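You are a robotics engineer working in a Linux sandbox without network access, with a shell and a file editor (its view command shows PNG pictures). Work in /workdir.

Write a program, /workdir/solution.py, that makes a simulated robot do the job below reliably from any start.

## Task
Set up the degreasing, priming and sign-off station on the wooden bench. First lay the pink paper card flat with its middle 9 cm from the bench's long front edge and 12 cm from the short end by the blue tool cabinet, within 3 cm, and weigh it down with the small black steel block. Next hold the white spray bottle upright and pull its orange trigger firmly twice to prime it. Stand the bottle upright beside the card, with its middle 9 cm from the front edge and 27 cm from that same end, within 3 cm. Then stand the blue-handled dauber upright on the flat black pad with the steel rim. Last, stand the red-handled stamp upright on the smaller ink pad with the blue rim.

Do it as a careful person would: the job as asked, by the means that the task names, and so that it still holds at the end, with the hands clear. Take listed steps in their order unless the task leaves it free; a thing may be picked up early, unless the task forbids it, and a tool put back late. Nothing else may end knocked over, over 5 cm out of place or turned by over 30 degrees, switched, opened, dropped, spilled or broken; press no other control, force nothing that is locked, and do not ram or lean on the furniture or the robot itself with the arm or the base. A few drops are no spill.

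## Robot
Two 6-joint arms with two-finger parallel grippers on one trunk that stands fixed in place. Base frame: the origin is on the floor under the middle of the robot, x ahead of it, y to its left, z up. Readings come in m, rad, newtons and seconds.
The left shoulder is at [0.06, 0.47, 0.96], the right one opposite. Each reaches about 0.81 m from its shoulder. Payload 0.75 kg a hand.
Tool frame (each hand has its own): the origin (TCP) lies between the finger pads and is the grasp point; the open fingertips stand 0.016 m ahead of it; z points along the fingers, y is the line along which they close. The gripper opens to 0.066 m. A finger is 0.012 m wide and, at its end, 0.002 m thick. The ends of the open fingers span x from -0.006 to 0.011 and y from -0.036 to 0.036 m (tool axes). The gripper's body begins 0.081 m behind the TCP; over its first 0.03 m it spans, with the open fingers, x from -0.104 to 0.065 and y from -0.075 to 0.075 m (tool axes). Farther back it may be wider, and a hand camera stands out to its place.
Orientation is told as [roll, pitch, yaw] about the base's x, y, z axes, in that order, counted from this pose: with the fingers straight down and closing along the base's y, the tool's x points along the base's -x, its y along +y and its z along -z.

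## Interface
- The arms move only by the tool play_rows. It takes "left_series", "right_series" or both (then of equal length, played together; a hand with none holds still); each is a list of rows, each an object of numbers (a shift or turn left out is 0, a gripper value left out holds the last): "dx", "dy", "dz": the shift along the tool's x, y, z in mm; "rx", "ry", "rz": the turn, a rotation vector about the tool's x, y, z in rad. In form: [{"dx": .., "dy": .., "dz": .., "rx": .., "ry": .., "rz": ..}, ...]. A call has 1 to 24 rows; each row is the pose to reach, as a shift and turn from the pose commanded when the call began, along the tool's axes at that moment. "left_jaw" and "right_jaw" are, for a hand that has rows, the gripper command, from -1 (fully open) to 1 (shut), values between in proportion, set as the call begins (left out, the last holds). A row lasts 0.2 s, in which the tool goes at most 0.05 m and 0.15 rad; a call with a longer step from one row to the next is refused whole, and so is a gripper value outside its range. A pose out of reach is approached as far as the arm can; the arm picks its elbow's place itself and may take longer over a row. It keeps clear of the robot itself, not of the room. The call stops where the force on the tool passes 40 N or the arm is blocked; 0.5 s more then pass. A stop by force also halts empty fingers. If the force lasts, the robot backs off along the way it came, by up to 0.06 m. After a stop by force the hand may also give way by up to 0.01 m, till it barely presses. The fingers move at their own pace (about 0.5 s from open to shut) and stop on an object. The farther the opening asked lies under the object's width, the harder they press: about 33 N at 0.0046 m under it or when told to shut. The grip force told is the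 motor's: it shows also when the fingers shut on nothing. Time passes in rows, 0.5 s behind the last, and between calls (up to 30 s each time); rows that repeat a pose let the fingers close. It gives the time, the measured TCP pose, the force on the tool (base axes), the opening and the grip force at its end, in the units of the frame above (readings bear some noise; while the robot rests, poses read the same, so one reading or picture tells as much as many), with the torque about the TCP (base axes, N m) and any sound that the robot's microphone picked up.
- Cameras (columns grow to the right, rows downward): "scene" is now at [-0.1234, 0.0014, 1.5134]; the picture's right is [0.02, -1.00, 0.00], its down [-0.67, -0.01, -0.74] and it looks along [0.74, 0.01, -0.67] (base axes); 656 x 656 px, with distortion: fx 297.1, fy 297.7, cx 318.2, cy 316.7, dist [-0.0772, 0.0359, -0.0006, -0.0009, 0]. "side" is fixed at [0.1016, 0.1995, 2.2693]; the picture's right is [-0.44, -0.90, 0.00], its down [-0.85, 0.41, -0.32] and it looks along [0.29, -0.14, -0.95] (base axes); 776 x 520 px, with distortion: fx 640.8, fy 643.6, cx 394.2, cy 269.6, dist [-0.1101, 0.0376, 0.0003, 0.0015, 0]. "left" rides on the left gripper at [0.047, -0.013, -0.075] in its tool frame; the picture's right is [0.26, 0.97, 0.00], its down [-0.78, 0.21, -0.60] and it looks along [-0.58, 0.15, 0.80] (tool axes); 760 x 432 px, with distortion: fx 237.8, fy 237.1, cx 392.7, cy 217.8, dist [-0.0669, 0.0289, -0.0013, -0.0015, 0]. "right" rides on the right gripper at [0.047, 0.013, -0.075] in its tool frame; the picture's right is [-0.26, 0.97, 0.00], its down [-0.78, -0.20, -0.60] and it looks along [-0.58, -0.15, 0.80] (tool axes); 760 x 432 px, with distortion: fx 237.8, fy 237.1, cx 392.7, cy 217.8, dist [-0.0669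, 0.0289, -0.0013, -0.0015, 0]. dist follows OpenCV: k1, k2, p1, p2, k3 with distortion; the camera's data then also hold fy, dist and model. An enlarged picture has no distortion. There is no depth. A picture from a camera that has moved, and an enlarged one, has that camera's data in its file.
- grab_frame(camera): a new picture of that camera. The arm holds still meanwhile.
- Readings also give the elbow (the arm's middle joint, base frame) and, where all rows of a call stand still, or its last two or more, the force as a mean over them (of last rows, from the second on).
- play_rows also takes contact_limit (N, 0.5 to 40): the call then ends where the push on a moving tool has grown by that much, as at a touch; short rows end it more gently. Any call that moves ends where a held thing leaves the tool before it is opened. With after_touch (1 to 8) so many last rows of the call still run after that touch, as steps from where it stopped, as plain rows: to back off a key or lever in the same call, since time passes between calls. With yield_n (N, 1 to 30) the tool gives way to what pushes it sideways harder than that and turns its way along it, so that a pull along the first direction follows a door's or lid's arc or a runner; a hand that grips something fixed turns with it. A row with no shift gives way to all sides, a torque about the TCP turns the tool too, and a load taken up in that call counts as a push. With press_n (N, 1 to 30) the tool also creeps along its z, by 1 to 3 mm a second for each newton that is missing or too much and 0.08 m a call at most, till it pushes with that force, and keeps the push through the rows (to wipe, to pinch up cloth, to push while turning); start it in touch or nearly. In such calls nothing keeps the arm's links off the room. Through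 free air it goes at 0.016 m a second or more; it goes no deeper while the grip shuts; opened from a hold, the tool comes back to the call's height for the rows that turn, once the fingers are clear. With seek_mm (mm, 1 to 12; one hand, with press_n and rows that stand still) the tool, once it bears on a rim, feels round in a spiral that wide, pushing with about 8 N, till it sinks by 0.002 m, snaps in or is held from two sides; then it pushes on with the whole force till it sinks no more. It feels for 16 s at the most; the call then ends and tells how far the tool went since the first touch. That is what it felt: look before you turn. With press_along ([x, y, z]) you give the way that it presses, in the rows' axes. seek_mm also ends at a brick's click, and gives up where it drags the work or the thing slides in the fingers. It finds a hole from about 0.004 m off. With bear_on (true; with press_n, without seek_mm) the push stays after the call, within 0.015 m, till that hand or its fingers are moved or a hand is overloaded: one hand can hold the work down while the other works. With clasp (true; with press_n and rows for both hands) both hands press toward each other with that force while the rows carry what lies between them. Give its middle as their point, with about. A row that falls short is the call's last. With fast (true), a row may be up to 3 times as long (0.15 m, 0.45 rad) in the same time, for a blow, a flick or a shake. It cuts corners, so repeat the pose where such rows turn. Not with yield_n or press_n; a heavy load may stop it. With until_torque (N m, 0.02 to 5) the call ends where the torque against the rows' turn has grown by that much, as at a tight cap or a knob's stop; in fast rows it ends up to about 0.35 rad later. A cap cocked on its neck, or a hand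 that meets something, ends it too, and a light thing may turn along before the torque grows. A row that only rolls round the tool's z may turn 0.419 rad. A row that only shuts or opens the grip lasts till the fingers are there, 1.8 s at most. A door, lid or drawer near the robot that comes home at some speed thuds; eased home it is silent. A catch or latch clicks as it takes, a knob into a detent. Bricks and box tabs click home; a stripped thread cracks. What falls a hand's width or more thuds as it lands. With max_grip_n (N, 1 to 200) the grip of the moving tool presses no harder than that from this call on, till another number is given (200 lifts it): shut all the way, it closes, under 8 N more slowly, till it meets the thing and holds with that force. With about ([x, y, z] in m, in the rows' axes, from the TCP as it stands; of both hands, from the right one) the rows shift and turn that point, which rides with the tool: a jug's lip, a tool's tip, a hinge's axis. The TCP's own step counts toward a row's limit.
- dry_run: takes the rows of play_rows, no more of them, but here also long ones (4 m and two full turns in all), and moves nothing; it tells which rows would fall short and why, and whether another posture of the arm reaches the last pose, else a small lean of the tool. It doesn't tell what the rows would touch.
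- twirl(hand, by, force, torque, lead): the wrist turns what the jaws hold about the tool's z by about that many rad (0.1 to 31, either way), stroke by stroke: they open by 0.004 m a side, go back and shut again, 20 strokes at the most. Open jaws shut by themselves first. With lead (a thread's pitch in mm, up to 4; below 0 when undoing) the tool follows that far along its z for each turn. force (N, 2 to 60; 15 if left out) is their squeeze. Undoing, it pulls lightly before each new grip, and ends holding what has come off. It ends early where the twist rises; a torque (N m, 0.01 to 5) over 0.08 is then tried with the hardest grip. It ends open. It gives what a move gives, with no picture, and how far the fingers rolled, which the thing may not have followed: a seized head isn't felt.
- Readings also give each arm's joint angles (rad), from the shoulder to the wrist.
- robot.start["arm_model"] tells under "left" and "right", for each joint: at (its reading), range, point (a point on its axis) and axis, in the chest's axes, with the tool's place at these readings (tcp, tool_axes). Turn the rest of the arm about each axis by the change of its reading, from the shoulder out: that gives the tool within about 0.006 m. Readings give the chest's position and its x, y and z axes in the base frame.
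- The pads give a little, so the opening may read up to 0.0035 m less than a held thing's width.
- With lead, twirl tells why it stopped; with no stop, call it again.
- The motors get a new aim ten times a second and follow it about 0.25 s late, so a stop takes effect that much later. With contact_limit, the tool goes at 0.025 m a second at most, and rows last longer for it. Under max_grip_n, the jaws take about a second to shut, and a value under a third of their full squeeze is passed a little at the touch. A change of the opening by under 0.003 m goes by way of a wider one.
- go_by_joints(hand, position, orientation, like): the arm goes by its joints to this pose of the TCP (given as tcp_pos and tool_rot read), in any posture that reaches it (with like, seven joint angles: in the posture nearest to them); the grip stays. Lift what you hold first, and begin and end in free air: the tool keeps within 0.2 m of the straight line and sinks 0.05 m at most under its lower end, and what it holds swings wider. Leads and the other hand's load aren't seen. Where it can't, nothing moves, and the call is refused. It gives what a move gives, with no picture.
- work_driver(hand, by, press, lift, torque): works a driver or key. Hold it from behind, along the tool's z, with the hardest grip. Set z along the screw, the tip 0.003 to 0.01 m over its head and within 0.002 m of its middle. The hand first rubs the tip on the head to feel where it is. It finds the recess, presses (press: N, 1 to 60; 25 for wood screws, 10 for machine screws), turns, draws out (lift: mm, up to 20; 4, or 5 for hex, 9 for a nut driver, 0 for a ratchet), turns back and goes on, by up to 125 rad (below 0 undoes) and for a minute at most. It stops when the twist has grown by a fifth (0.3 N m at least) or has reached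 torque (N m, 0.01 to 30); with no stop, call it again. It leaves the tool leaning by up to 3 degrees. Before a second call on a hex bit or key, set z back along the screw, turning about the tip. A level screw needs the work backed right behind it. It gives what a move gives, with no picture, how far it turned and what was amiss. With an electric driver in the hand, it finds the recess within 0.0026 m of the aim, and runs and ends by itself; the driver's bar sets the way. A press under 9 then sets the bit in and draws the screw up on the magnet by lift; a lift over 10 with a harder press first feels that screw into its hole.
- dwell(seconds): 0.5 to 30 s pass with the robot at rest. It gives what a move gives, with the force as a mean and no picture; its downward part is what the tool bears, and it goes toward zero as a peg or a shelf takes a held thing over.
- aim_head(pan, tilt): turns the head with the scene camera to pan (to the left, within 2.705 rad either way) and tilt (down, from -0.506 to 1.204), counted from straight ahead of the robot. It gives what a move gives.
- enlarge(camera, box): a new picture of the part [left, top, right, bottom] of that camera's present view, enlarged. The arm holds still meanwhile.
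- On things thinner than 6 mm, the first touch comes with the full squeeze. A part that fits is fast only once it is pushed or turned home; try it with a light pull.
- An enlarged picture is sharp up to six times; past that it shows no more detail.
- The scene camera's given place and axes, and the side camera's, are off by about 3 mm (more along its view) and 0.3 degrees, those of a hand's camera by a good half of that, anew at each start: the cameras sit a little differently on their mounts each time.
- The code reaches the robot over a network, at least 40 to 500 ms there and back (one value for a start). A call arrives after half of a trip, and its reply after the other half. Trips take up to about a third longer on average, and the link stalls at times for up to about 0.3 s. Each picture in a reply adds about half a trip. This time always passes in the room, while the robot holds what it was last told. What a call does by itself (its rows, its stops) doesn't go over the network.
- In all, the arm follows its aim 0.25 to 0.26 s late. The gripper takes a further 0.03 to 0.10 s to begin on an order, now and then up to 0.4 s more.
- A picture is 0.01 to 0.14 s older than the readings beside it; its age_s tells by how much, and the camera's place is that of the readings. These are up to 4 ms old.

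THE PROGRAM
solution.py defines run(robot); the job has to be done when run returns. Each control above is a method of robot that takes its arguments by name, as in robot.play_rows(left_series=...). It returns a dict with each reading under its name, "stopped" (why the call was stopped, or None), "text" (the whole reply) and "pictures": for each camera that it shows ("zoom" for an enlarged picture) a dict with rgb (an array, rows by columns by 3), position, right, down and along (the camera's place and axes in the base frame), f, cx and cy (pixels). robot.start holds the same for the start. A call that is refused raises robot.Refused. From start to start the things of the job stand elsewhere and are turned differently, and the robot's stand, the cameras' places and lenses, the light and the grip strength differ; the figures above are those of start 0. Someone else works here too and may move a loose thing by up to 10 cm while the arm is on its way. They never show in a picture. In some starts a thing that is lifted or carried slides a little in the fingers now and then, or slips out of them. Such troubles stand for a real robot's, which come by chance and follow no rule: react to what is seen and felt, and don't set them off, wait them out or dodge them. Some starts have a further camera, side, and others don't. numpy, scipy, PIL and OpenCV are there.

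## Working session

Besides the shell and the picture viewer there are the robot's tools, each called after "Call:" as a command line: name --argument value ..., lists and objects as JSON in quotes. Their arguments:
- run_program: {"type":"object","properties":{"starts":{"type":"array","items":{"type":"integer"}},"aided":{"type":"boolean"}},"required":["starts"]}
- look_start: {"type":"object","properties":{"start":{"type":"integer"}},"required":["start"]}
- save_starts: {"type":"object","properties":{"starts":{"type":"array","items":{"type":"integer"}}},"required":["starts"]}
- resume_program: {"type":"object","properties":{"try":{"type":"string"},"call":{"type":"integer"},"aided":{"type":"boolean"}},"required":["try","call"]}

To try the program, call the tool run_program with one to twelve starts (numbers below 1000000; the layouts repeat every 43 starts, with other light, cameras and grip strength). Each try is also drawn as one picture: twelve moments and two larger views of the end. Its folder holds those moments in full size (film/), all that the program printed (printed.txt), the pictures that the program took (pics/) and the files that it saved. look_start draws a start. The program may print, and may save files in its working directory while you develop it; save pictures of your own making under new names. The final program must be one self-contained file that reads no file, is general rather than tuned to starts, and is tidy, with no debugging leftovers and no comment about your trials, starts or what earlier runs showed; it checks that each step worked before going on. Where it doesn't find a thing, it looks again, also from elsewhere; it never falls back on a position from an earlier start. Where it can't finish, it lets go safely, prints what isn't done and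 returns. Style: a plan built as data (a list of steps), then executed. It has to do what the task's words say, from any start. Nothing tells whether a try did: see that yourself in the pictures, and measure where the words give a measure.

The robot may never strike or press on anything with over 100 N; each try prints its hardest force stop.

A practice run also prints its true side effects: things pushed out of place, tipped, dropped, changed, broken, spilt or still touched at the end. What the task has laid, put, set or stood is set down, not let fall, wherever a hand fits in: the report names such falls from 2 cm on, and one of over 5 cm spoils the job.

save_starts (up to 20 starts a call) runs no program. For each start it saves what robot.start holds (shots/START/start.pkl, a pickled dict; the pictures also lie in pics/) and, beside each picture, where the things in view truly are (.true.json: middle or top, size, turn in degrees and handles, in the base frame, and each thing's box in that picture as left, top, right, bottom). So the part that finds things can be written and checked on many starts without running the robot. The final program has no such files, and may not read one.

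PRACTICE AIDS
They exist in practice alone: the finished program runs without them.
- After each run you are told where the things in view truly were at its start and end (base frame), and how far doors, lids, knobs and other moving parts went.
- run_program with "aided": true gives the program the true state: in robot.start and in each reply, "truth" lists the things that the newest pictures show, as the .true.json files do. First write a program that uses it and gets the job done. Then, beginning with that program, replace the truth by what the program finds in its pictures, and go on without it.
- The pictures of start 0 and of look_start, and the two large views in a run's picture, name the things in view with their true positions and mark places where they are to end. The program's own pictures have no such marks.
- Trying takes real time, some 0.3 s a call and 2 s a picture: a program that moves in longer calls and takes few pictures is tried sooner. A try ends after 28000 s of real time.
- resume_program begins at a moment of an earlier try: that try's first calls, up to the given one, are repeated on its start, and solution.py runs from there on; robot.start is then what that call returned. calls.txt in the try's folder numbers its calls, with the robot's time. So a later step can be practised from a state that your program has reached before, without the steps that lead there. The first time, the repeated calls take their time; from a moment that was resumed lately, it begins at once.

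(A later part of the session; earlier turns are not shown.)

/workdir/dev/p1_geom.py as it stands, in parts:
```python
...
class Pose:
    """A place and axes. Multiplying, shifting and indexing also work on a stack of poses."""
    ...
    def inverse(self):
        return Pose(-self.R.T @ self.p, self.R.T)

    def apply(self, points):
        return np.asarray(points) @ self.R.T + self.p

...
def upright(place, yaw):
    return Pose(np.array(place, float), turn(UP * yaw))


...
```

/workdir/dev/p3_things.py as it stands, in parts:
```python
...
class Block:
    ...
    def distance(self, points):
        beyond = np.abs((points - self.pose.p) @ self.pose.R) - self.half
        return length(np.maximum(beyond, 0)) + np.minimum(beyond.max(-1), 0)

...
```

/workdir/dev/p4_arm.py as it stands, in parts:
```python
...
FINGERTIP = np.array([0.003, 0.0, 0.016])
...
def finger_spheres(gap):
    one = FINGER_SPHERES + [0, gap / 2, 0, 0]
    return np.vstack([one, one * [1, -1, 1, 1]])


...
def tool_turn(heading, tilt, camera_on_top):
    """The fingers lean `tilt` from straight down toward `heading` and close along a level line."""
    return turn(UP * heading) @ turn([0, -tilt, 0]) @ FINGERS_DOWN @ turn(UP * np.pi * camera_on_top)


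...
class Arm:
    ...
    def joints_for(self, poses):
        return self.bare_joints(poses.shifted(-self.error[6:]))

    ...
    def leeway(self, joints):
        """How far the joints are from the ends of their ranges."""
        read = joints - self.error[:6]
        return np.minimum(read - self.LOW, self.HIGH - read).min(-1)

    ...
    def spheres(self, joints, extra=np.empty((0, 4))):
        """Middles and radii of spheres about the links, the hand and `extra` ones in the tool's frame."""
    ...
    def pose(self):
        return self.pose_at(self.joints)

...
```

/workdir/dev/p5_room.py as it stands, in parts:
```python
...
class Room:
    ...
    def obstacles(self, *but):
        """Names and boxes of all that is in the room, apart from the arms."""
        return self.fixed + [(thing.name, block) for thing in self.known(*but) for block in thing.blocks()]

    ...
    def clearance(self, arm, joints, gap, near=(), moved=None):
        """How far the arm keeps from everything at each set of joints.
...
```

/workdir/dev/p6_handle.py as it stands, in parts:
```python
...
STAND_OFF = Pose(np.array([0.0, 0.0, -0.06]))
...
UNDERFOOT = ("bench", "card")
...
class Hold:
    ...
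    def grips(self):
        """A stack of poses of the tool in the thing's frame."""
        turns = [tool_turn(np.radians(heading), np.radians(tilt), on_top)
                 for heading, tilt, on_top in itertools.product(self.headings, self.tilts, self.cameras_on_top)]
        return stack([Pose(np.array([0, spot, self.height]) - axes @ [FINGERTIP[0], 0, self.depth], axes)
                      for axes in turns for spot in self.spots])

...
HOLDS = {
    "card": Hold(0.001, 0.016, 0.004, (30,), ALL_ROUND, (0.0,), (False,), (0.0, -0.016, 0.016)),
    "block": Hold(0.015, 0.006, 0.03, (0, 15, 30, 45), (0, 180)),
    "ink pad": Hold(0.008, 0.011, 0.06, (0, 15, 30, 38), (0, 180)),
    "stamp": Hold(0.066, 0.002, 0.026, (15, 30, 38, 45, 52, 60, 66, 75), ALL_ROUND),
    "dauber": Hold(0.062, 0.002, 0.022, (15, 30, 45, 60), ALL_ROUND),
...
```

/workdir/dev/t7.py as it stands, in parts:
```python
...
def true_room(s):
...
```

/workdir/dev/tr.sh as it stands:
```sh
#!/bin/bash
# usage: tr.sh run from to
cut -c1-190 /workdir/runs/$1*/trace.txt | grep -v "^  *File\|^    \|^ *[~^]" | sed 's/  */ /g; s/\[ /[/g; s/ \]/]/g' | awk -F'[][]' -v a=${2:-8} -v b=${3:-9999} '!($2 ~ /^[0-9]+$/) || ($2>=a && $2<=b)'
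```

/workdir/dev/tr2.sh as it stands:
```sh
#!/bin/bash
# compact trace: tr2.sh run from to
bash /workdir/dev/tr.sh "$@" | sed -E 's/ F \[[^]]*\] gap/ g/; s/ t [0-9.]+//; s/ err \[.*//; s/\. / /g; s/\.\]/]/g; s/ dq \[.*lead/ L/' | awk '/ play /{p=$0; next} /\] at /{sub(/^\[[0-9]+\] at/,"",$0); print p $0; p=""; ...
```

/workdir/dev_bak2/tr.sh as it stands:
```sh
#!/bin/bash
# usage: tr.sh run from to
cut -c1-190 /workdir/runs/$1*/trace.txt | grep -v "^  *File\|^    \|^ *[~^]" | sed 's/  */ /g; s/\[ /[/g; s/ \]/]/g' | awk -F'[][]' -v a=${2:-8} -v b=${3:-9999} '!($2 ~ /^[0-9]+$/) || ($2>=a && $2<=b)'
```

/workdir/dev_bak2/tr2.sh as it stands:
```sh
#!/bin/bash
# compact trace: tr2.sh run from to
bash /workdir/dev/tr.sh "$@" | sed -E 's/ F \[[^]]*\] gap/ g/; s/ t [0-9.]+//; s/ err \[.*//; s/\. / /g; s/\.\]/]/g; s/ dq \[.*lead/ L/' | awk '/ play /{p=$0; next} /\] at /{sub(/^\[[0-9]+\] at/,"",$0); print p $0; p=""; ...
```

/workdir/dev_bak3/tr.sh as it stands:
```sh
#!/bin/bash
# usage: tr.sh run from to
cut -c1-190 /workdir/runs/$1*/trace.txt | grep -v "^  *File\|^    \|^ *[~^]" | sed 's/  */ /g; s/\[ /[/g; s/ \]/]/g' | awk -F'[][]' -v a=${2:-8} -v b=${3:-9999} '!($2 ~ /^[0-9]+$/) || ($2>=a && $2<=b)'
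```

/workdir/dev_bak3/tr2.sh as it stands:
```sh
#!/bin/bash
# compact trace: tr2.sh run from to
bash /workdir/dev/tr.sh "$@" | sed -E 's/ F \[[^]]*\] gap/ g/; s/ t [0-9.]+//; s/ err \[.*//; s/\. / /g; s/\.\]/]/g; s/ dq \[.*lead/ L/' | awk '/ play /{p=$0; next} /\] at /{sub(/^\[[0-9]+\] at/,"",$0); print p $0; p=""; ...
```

```bash
cd /workdir; bash dev/tr2.sh 022_start6 0 999 | grep -v "look right fix\|look left fix\|play [rl]\|slid" | sed -n 1,50p | cut -c1-140; echo; bash dev/tr2.sh 022_start14 0 999 | grep -n "TROUBLE\|STEP\|choose" | cut -c1-150
```

```text
[7] STEP lay the card at its place
[7] choose card NONE [] 0.0
[7] choose card NONE ['stamp'] 0.0
[7] choose card right head 20 tilt 30 top False turn 0 goal [90 111 0] lift 0.0 0.5
[7] choose ink pad right head 40 tilt 38 top False turn -29 goal [240 200 0] lift 26.0 0.2
[12] hand ink pad seen (0.87, 1.0) moved [-0.4 1.5] 0 true [10.4 -2.5]
[14] hand ink pad seen (0.87, 1.0) moved [-0.4 -0.7] 0 true [10 -3.1]
[16] hand ink pad seen (0.85, 1.0) moved [0 0.5] 0 true [10 -2.6]
[31] hand ink pad seen (0.85, 1.0) moved [-0.5 -0.7] 0 true [11.3 -2.7]
[31] choose card right head 20 tilt 30 top False turn 0 goal [89.9 103 0] lift 0.0 0.3
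[34] hand card seen (0.95, 1.0) moved [-0.9 -0.3] 0 true [9.1 -2]
[36] hand card seen (0.93, 0.93) moved [-0.1 -0.3] 0 true [8.9 -2.4]
[38] hand card seen (0.92, 0.86) moved [-0.7 -0.5] 0 true [8.2 -2.9]
[42] hand card seen (0.92, 0.82) moved [4.2 25] -1 true [9.8 -3]
[44] hand card seen (0.92, 0.82) moved [0 3] 2 true [9.9 -1.9]
[47] hand card seen (0.92, 0.72) moved [0.5 -2.5] 0 true [10.4 -3.4]
[47] DONE True {'card': [90.0, 103.0]}
[47] STEP weigh the card down with the block
[47] choose block right head 0 tilt 0 top False turn 49 goal [101.4 91.7 1] lift 26.0 0.4
[50] hand block seen (0.92, 0.93) moved [1.5 0.9] 2 true [11.9 -4.6]
[52] hand block seen (0.92, 0.9) moved [0.8 -0.4] 1 true [12.8 -4.9]
[54] hand block seen (0.91, 0.86) moved [-0.5 0] 0 true [12.3 -4.9]
[58] look right UNMATCHED fix [0 0 0] [0 0 0]
[60] hand ink pad gone (0.06, 0.62) moved [0 0] 0 true [11.3 -2.7]
[72] hand block seen (0.84, 1.0) moved [0.4 -1.4] 0 true [11.8 -3.7]
[72] DONE True {'card': [90.0, 103.0], 'block': [104.0, 92.0]}
[72] STEP put the ink pad back, if it was in the way
[72] choose ink pad right head 10 tilt 38 top True turn 9 goal [95.1 174.8 0] lift 26.0 0.3
[76] hand ink pad seen (0.82, 1.0) moved [-2.7 1.6] 1 true [10.8 -1.9]
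[78] hand ink pad gone (0.0, 0.97) moved [0 0] 0 true [41.8 -96.9]
[79] search ink pad head [604.6 -5.9 900] true (array([593., -4., 907]), 0)
[79] TROUBLE the ink pad is not where it was
[79] STEP put the ink pad back, if it was in the way
[79] choose ink pad NONE [] 0.1
[79] choose ink pad NONE ['stamp'] 0.1
[79] TROUBLE no way was found to move the ink pad
[85] STEP put the ink pad back, if it was in the way
[85] choose ink pad NONE [] 0.2
[85] choose ink pad NONE ['stamp'] 0.2
[85] TROUBLE no way was found to move the ink pad
[89] STEP put the ink pad back, if it was in the way
[89] choose ink pad NONE [] 0.1
[89] choose ink pad NONE ['stamp'] 0.1
[89] TROUBLE no way was found to move the ink pad
[93] STEP put the ink pad back, if it was in the way
[93] choose ink pad NONE [] 0.2
[93] choose ink pad NONE ['stamp'] 0.1
[93] TROUBLE no way was found to move the ink pad
[97] STEP hold the bottle upright and pull its trigger twice
[97] choose bottle left head -59 tilt 90 top True turn -10 goal [89.9 278 0] lift 24.0 0.2

3:[7] STEP lay the card at its place
4:[7] choose card NONE [] 0.0
5:[7] choose card right head 120 tilt 30 top False turn 0 goal [90 120 0] lift 0.0 0.4
6:[7] choose stamp right head 8 tilt 38 top True turn 0 goal [220 180 0] lift 26.0 1.7
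38:[35] choose card right head 40 tilt 30 top False turn 0 goal [90 120 0] lift 0.0 0.3
61:[52] STEP weigh the card down with the block
62:[52] choose block right head -26 tilt 15 top True turn 25 goal [87.7 118.5 1] lift 26.0 0.4
88:[72] STEP hold the bottle upright and pull its trigger twice
89:[72] choose bottle left head -89 tilt 90 top True turn 10 goal [89.9 278 0] lift 24.0 0.5
99:[85] TROUBLE the left hand does not see the bottle
101:[90] STEP hold the bottle upright and pull its trigger twice
102:[90] choose bottle left head -77 tilt 90 top True turn 0 goal [89.6 278 0] lift 24.0 0.2
140:[127] STEP stand the bottle beside the card
145:[131] STEP stand the dauber on the primer pad
146:[131] choose dauber left head 43 tilt 30 top True turn -45 goal [101.8 501.7 19] lift 26.0 1.4
175:[154] STEP stand the stamp on the ink pad
176:[154] choose stamp right head 60 tilt 60 top True turn -26 goal [267.4 80.9 13] lift 26.0 3.3
194:[170] TROUBLE the stamp slipped out of the hand
196:[171] TROUBLE the right arm was stopped: stopped in row 1 (right hand): the held thing left the tool; the commanded pose is now the measured one
200:[177] STEP stand the stamp on the ink pad
201:[177] choose stamp right head 5 tilt 52 top True turn -21 goal [267.4 81.4 13] lift 26.0 1.0
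```

```bash
cd /workdir; bash dev/tr2.sh 022_start14 154 204 | cut -c1-170; bash dev/tr2.sh 022_start14 74 90 | cut -c1-170
```

```text
[154] look left fix [0.1 0.7 0] [0 0.1 0.2]
[154] hand dauber seen (1.0, 0.6) moved [-0.9 1.6] 30 true [-4.7 0.2]
[154] DONE True {'dauber': [104.0, 502.0], 'primer pad': [102.0, 502.0]}
[154] STEP stand the stamp on the ink pad
[154] choose stamp right head 60 tilt 60 top True turn -26 goal [267.4 80.9 13] lift 26.0 3.3
[156] play l 14 g 0.0404 0.0  [270.3 535.8 248.1] miss [0.6 -0.3 1.5] [-0.2 -0.6 -0.1] L [-2 -5 3 1 8 7]
[158] play r 19 g 0.0538 0.2  [545.5 -244.7 116.5] miss [-2.5 10.9 -7.9] [-0.4 1.4 0.3] L [6 7 -6 4 -6 -0]
[159] look right fix [0.5 -0.7 -0.1] [0.6 0.6 -0.1]
[159] hand stamp seen (0.88, 1.0) moved [-0.7 0] 0 true [-6.1 3.1]
[160] play r 5 g 0.0538 0.1  [573 -204.9 91.8] miss [-2.9 1.3 0.4] [0.3 0 0.5] L [4 11 -14 -5 -13 1]
[161] look right fix [-0.1 -0.3 0.9] [-0.2 -0.1 0.1]
[161] hand stamp seen (0.91, 1.0) moved [0.5 0] 0 true [-5.6 3.1]
[162] play r 3 g 0.0538 0.1  [593.5 -181.8 73.3] miss [2.7 -0.3 -1.6] [-0.3 0 -0] L [6 2 -1 -4 -14 2]
[163] play r 2 g 0.0538 0.0  [591.8 -181.7 77.1] miss [1 -0.2 2.2] [0.1 -0.2 -0.2] L [6 -42 17 6 -11 -10]
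[164] look right fix [-0.6 -0.1 0.7] [0 -0.1 0]
[164] hand stamp seen (0.89, 1.0) moved [0 0] 3 true [-5.6 3.1]
[165] play r 2 g 0.0538 0.0  [597.8 -166.8 63.6] miss [-2.1 -1 -0.8] [-0.1 0.2 -0.4] L [5 12 -14 -6 4 -0]
[166] play r 2 g 0.0538 0.1  [601.1 -165.5 64.4] miss [1.1 0.3 0] [-0.1 -0 0.2] L [-1 7 -4 2 -0 -6]
[168] play r 4 g 0.0259 25.0  [601.4 -166.6 101.9] miss [-0.1 -1.4 -1.9] [0.3 0.1 0.2] L [3 -42 -6 -6 -4 3]
[169] look right fix [0.2 0.2 -0] [-0.1 -0.1 -0.1]
[169] slid 0.0 z 37.1 true (38.0, 0, array([-4.5, 2.6]))
[170] play r 4 g 0.0 18.4 
[170] TROUBLE the stamp slipped out of the hand
[171] play r 6 g 0.0 18.5 stopped in row 1 (right hand): the held thing left the tool; the commanded pose is now the measured one {'stopped in row 1 (right h [609.6 -221.
[171] TROUBLE the right arm was stopped: stopped in row 1 (right hand): the held thing left the tool; the commanded pose is now the measured one
[172] play r 6 g 0.0 19.1  [574.7 -259.6 140.1] miss [0.7 0.2 1.1] [-0.2 -0.4 0.1] L [-4 -33 11 -4 7 1]
[173] play r 20 g 0.0 18.8  [266.4 -539.1 239.9] miss [-4.2 -2.2 -4] [0.9 -0.1 -0.4] L [32 1 -10 -27 12 24]
[177] head stamp seen (0.87, 0.98) moved [2.7 15.3] 2 true [-4 3.4]
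[177] STEP stand the stamp on the ink pad
[177] choose stamp right head 5 tilt 52 top True turn -21 goal [267.4 81.4 13] lift 26.0 1.0
[180] play r 15 g 0.0538 0.0  [515.1 -212.4 141.5] miss [-1.8 -1.5 2.7] [-0.5 -0.2 -0.1] L [-2 9 0 -4 -15 -4]
[181] look right fix [0.4 -0.3 0.3] [-0 -0.2 0.1]
[181] hand stamp seen (0.82, 1.0) moved [-1.2 0] 7 true [-5.7 3.4]
[182] play r 6 g 0.0538 0.0  [568.6 -213.8 97.2] miss [0.3 -1.6 -0.9] [0.3 0.1 -0.1] L [-3 10 -4 2 -10 -4]
[183] look right fix [-0.1 -0 -0.3] [0.1 0 -0]
[183] hand stamp seen (0.82, 1.0) moved [0.5 0] 1 true [-5.2 3.4]
[184] play r 3 g 0.0538 0.0  [595.7 -207.2 77.9] miss [1.3 -0.2 0.1] [-0.3 0 0.2] L [-1 7 3 -11 -12 16]
[185] look right fix [-0.6 -0.3 0.6] [-0 -0 0]
[185] hand stamp seen (0.85, 1.0) moved [0 0] -3 true [-5.2 3.4]
[186] play r 2 g 0.0538 0.1  [610.9 -201.9 63.9] miss [0.5 1.2 -1] [0.1 -0.2 0.2] L [4 4 4 -14 1 20]
[188] play r 4 g 0.0262 25.1  [609.1 -201.3 104.1] miss [-2.3 0.5 1.1] [0.1 0.2 -0.1] L [-1 -39 2 5 -7 -5]
[189] look right fix [-0.6 -0.1 0.2] [0 0 0]
[189] slid 0.0 z 40.2 true (40.0, 1, array([-6.6, 1.1]))
[190] play r 3 g 0.0262 24.9  [629.2 -232.4 104.7] miss [-0.2 0.2 1.7] [-0.1 0.2 0.2] L [-6 9 6 -16 -10 19]
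[191] look right fix [0.4 -0.4 0.1] [-0.1 -0 0]
[191] slid 0.0 z 40.8 true (40.0, 1, array([-6.4, 1.8]))
[192] play r 2 g 0.0261 24.9  [647.4 -263.1 100.5] miss [0.9 -0.6 -2.5] [0.3 -0.2 0.1] L [-3 9 -3 -9 3 7]
[193] look right UNMATCHED fix [0 0 0] [0 0 0]
[193] slid 0.0 z 36.5 true (33.0, 7, array([-3.2, 1.5]))
[194] play r 2 g 0.0261 25.3  [646.3 -263.3 90.1] miss [-0.2 -0.8 -0.9] [-0.3 -0.1 0.1] L [3 9 7 -1 -2 3]
[195] play r 6 g 0.0261 24.6  [648.2 -262 80.2] miss [1.8 0.5 8.2] [0.2 -0.8 -0.3] L [2 13 23 2 -11 4]
[197] play r 6 g 0.0439 0.1  [614.1 -250.1 102.9] miss [0.6 0.7 3] [-0 -0.3 0.2] L [2 -35 12 2 6 7]
[198] look right fix [-1.3 0.3 -0.4] [0 0.2 -0]
[198] hand stamp seen (0.97, 0.46) moved [-7.3 3] -4 true [-5.1 3.5]
[198] DONE True {'stamp': [263.0, 85.0], 'ink pad': [267.0, 81.0]}
[200] play r 13 g 0.0439 0.1  [268.9 -540.3 242.6] miss [-0.4 -2.3 -0.8] [0.8 -0.2 -0] L [25 -9 -1 -22 10 29]
[74] play r 14 g 0.0475 0.0  [266.5 -539.2 244.3] miss [-3 -2.6 0.2] [0.4 -0.3 -0.1] L [35 -13 3 -28 4 37]
[77] play l 14 g 0.0548 0.1  [501.4 279.2 204.4] miss [-3.7 -16 -9.7] [0.5 2.1 -2.3] L [0 6 -8 13 -3 6]
[78] look left fix [-3.1 6 5.6] [-2.9 0.2 1.3]
[79] play l 8 g 0.0548 0.0  [421 123.1 189.1] miss [-0.9 2.2 1.1] [0.4 -0.2 0.1] L [4 16 3 22 8 -6]
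[80] look left fix [0.1 -0.8 1.3] [-0.3 -0 -0]
[81] hand bottle seen (0.57, 0.63) moved [0.7 -0] 5 true [-5.1 5.8]
[82] play l 6 g 0.0548 0.1  [425.4 49.7 186.8] miss [-0.7 -1.8 -4.2] [-0 0.1 -0.2] L [1 7 -15 16 -4 3]
[84] look left fix [2.5 1.1 0.6] [0 -0.1 0.3]
[84] hand bottle gone (0.38, 0.6) moved [0 0] 0 true [-6 5.4]
[85] TROUBLE the left hand does not see the bottle
[86] play l 22 g 0.0548 0.1  [265.3 538.2 243.4] miss [-1.1 0.3 2.2] [-0.8 -1 0.1] L [20 -8 2 -19 8 20]
[90] STEP hold the bottle upright and pull its trigger twice
[90] choose bottle left head -77 tilt 90 top True turn 0 goal [89.6 278 0] lift 24.0 0.2
```

```bash
cd /workdir; cat > dev/t18.py <<'E'
__name__='x'
exec(open('/workdir/dev/t7.py').read())
room=true_room(6); T=room.things; B=room.bench
pad=T['ink pad']; pad.home=pad.pose
T['card'].pose=upright(B.apply([.09,.103,0]),0); T['block'].pose=upright(B.apply([.104,.092,.001]),0.5)
pad.pose=upright([.593,-.004,.9],np.radians(-169))
print(B.inverse().apply(pad.pose.p))
hold=HOLDS['ink pad']
for arm in room.arms.values():
    tools=pad.pose*hold.grips()
    at=arm.joints_for(tools); bf=arm.joints_for(tools*STAND_OFF)
    for i in range(8): 
        m,r=arm.spheres(at[i],finger_spheres(.066)); w=min(((b.distance(m[0,:-26])-r[:-26]).min(),n) for n,b in room.obstacles())
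        print(arm.side,at[i].round(2),arm.leeway(at[i]).round(2),arm.leeway(bf[i]).round(2),room.clearance(arm,at[i],0.066,('ink pad',*UNDERFOOT)).round(3),room.clearance(arm,bf[i],0.066,('ink pad',)).round(3),w[1])
E
python3 dev/t18.py
```

```text
[0.213 0.296 0.   ]
left [ 0.73  1.16  0.2   0.    1.79 -2.22] -0.3 -0.3 [-0.048] [-0.051] bottle
left [0.72 1.16 0.2  0.   1.79 0.92] -0.3 -0.3 [-0.049] [-0.05] bottle
left [ 0.67  1.17  0.2   0.21  1.94 -2.22] -0.3 -0.3 [-0.056] [-0.045] bottle
left [0.67 1.18 0.2  0.21 1.94 0.92] -0.3 -0.3 [-0.054] [-0.047] bottle
left [ 0.62  1.21  0.2   0.43  2.07 -2.18] -0.3 -0.3 [-0.053] [-0.046] bottle
left [0.62 1.21 0.2  0.43 2.07 0.95] -0.3 -0.3 [-0.051] [-0.045] bottle
left [ 0.6   1.23  0.2   0.55  2.14 -2.15] -0.3 -0.35 [-0.052] [-0.052] bottle
left [0.6  1.24 0.2  0.54 2.14 0.99] -0.3 -0.35 [-0.053] [-0.05] bottle
right [ 0.72  1.15  0.2   0.    1.79 -2.61] -0.3 -0.3 [0.043] [0.024] bottle
right [0.72 1.16 0.2  0.   1.79 0.52] -0.3 -0.3 [0.045] [0.022] block
right [ 0.68  1.18  0.2   0.13  2.   -2.61] -0.3 -0.3 [0.029] [0.011] block
right [0.68 1.18 0.2  0.13 2.   0.53] -0.3 -0.3 [0.028] [0.01] block
right [ 0.65  1.21  0.2   0.28  2.19 -2.57] -0.34 -0.4 [0.009] [0.001] block
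right [0.65 1.22 0.2  0.28 2.19 0.57] -0.34 -0.4 [0.007] [0.001] block
right [ 0.64  1.23  0.2   0.36  2.29 -2.53] -0.44 -0.49 [-0.003] [-0.001] block
right [0.64 1.24 0.2  0.36 2.29 0.6 ] -0.44 -0.49 [-0.01] [-0.] bench
```

```bash
cd /workdir; cat >> dev/t18.py <<'E'
print()
arm=room.arms['right']
for off in (0,0.025):
  for tilt,top in ((30,1),(38,1),(42,1),(45,1),(38,0),(45,0),(52,0)):
    axes=tool_turn(np.pi,np.radians(tilt),top); g=Pose(np.array([off,0,0.008])-axes@[FINGERTIP[0],0,0.011],axes)
    tool=pad.pose*g; at=arm.joints_for(tool); bf=arm.joints_for(tool*STAND_OFF)
    m,r=arm.spheres(at,finger_spheres(.066)); w=min(((b.distance(m[0,:-26])-r[:-26]).min(),n) for n,b in room.obstacles())
    print(off,tilt,top,at.round(2),arm.leeway(at).round(2),arm.leeway(bf).round(2),room.clearance(arm,at,0.066,('ink pad',*UNDERFOOT)).round(3),room.clearance(arm,bf,0.066,('ink pad',)).round(3),w[1])
E
python3 dev/t18.py | tail -14; python3 - <<'E'
import pickle
s=pickle.load(open('/workdir/shots/6/start.pkl','rb'))
print(s['arm_model']['right'])
E
```

```text
0 30 1 [[ 0.81  1.17  0.2  -0.3   1.35 -2.52]] [-0.3] [-0.3] [-0.005] [-0.001] bottle
0 38 1 [[ 0.83  1.19  0.2  -0.4   1.22 -2.47]] [-0.3] [0.15] [-0.017] [-0.008] bottle
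0 42 1 [[ 0.84  1.04  0.53 -0.5   1.01 -2.35]] [0.03] [0.32] [-0.019] [-0.009] bottle
0 45 1 [[ 0.85  0.99  0.65 -0.57  0.92 -2.27]] [0.15] [0.38] [-0.018] [-0.01] bottle
0 38 0 [[ 0.82  1.18  0.2  -0.4   1.23  0.66]] [-0.3] [0.08] [-0.015] [-0.008] bottle
0 45 0 [[ 0.84  1.01  0.59 -0.56  0.95  0.84]] [0.09] [0.37] [-0.018] [-0.01] bottle
0 52 0 [[ 0.86  0.93  0.81 -0.77  0.78  1.06]] [0.22] [0.42] [-0.016] [-0.007] bottle
0.025 30 1 [[ 0.83  1.16  0.2  -0.31  1.36 -2.5 ]] [-0.3] [-0.05] [-0.014] [-0.004] bottle
0.025 38 1 [[ 0.85  0.94  0.68 -0.46  1.02 -2.33]] [0.18] [0.37] [-0.015] [-0.003] bottle
0.025 42 1 [[ 0.87  0.9   0.8  -0.56  0.91 -2.24]] [0.25] [0.44] [-0.014] [-0.004] bottle
0.025 45 1 [[ 0.88  0.87  0.88 -0.64  0.84 -2.16]] [0.28] [0.46] [-0.013] [-0.001] bottle
0.025 38 0 [[ 0.85  0.97  0.61 -0.45  1.05  0.78]] [0.11] [0.32] [-0.015] [-0.003] bottle
0.025 45 0 [[ 0.87  0.88  0.84 -0.62  0.86  0.96]] [0.27] [0.45] [-0.013] [-0.001] bottle
0.025 52 0 [[ 0.89  0.84  0.99 -0.85  0.74  1.18]] [0.31] [0.5] [-0.011] [0.011] bottle
{'at': [1.05749, 0.41975, 0.0, 0.70284, 0.00105, 2.03436, 1.05558], 'range': [[-3.05433, 3.05433], [-1.81514, 1.22173], [0.0, 0.0], [0.03491, 3.10669], [-3.05433, 3.05433], [-1.8326, 2.19911], [-3.05433, 3.05433]], 'point': [[0.06, -0.47, -0.0481], [0.06, -0.47, 0.0], [0.06, -0.47, 0.0], [0.1467, -0.3161, 0.2497], [0.2352, -0.1591, 0.3364], [0.2795, -0.0806, 0.3797], [0.2786, -0.082, 0.275]], 'axis': [[0.0, 0.0, 1.0], [-0.8711, 0.491, 0.0], [0.0, 0.0, 0.0], [-0.8711, 0.491, 0.0], [0.4425, 0.7851, 0.4334], [-0.8713, 0.4907, 0.0009], [-0.0083, -0.0129, -0.9999]], 'slides': [False, False, False, False, False, False, False], 'tcp': [0.2779, -0.0832, 0.18], 'tool_axes': [[-1.0, -0.0016, 0.0075], [-0.0017, 0.9999, -0.0129], [-0.0075, -0.0129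, -0.9999]]}
```

```bash
cd /workdir; cat dev/looks.py; python3 dev/looks.py 022_start14 2 700 81 84 169 193
```

```text
# usage: looks.py run cols width n n n ...
exec(open('/workdir/dev/lib.py').read())
run=glob.glob(f'/workdir/runs/{sys.argv[1]}*')[0]; cols,w=int(sys.argv[2]),int(sys.argv[3]); ims=[]; T=make_things()
for n in sys.argv[4:]:
    d=load_look(f'{run}/look{int(n):03d}.pkl'); v=d['view']; im=v.rgb[...,::-1].copy()
    for name,p in d['things'].items():
        if name==d['held']: p=d['tool']*d['grip'].inverse()
        for _,h in T[name].parts:
            P=p.apply(h)
            if ((P-v.pose.p)@v.pose.R[:,2]).min()>0.01: cv2.polylines(im,[cv2.convexHull(v.project(P).astype(np.int32))],True,(0,255,0),1)
    for h in finger_hulls(d['gap']): cv2.polylines(im,[cv2.convexHull(v.project(d['tool'].apply(h)).astype(np.int32))],True,(255,200,0),1)
    cv2.putText(im,n,(5,25),0,0.8,(0,0,255),2); ims.append(cv2.resize(im,(w,w*im.shape[0]//im.shape[1]),interpolation=cv2.INTER_AREA))
while len(ims)%cols: ims.append(ims[0]*0)
cv2.imwrite('/workdir/m.png',np.vstack([np.hstack(ims[i:i+cols]) for i in range(0,len(ims),cols)]))Traceback (most recent call last):
  File "/workdir/dev/looks.py", line 5, in <module>
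    d=load_look(f'{run}/look{int(n):03d}.pkl'); v=d['view']; im=v.rgb[...,::-1].copy()
  File "<string>", line 18, in load_look
FileNotFoundError: [Errno 2] No such file or directory: '/workdir/runs/022_start14/look081.pkl'
```

View /workdir/m.png

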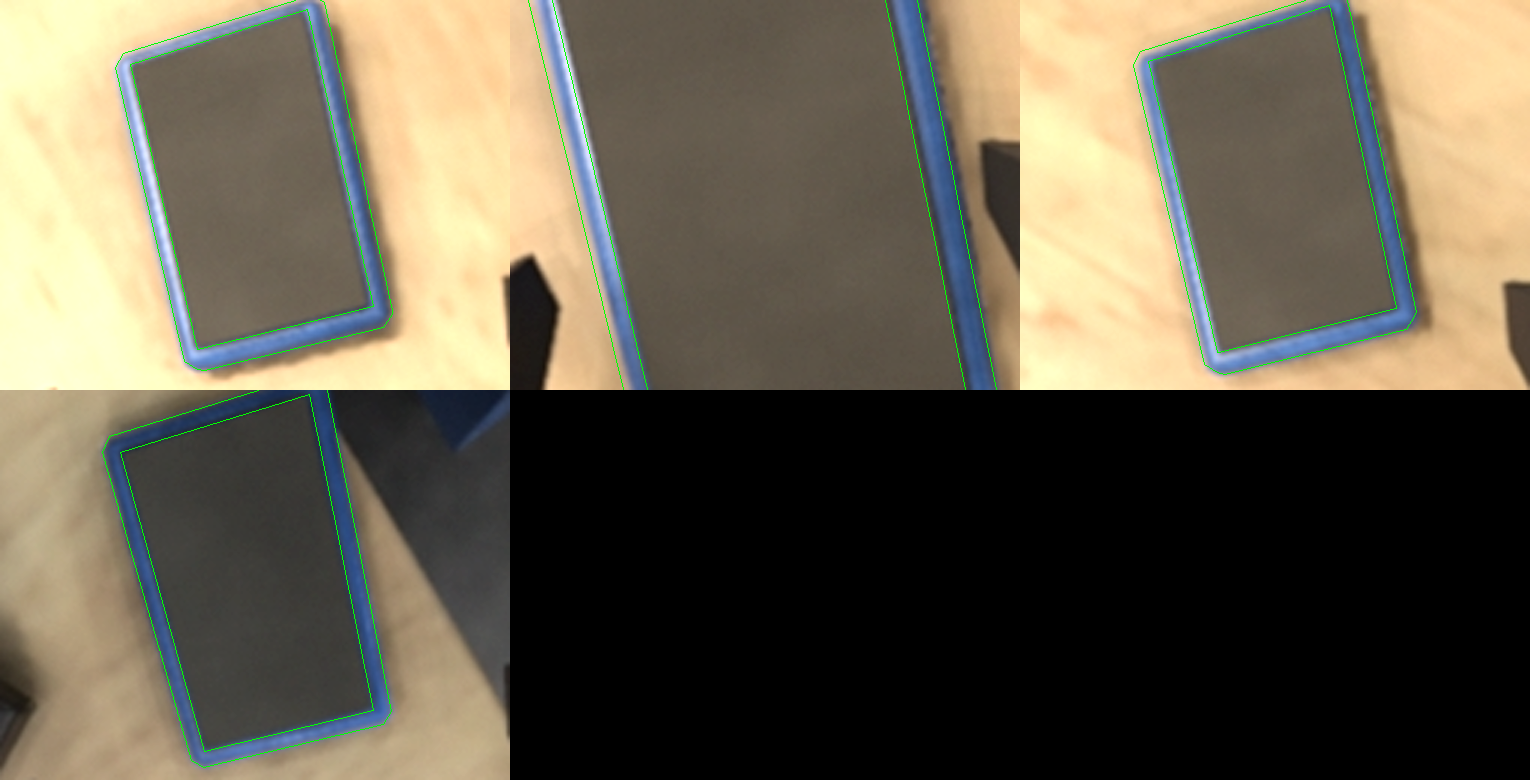

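```bash
cd /workdir; python3 dev/looks.py 022_start14 2 620 80 84 191 193
```

```text
(no output)
```

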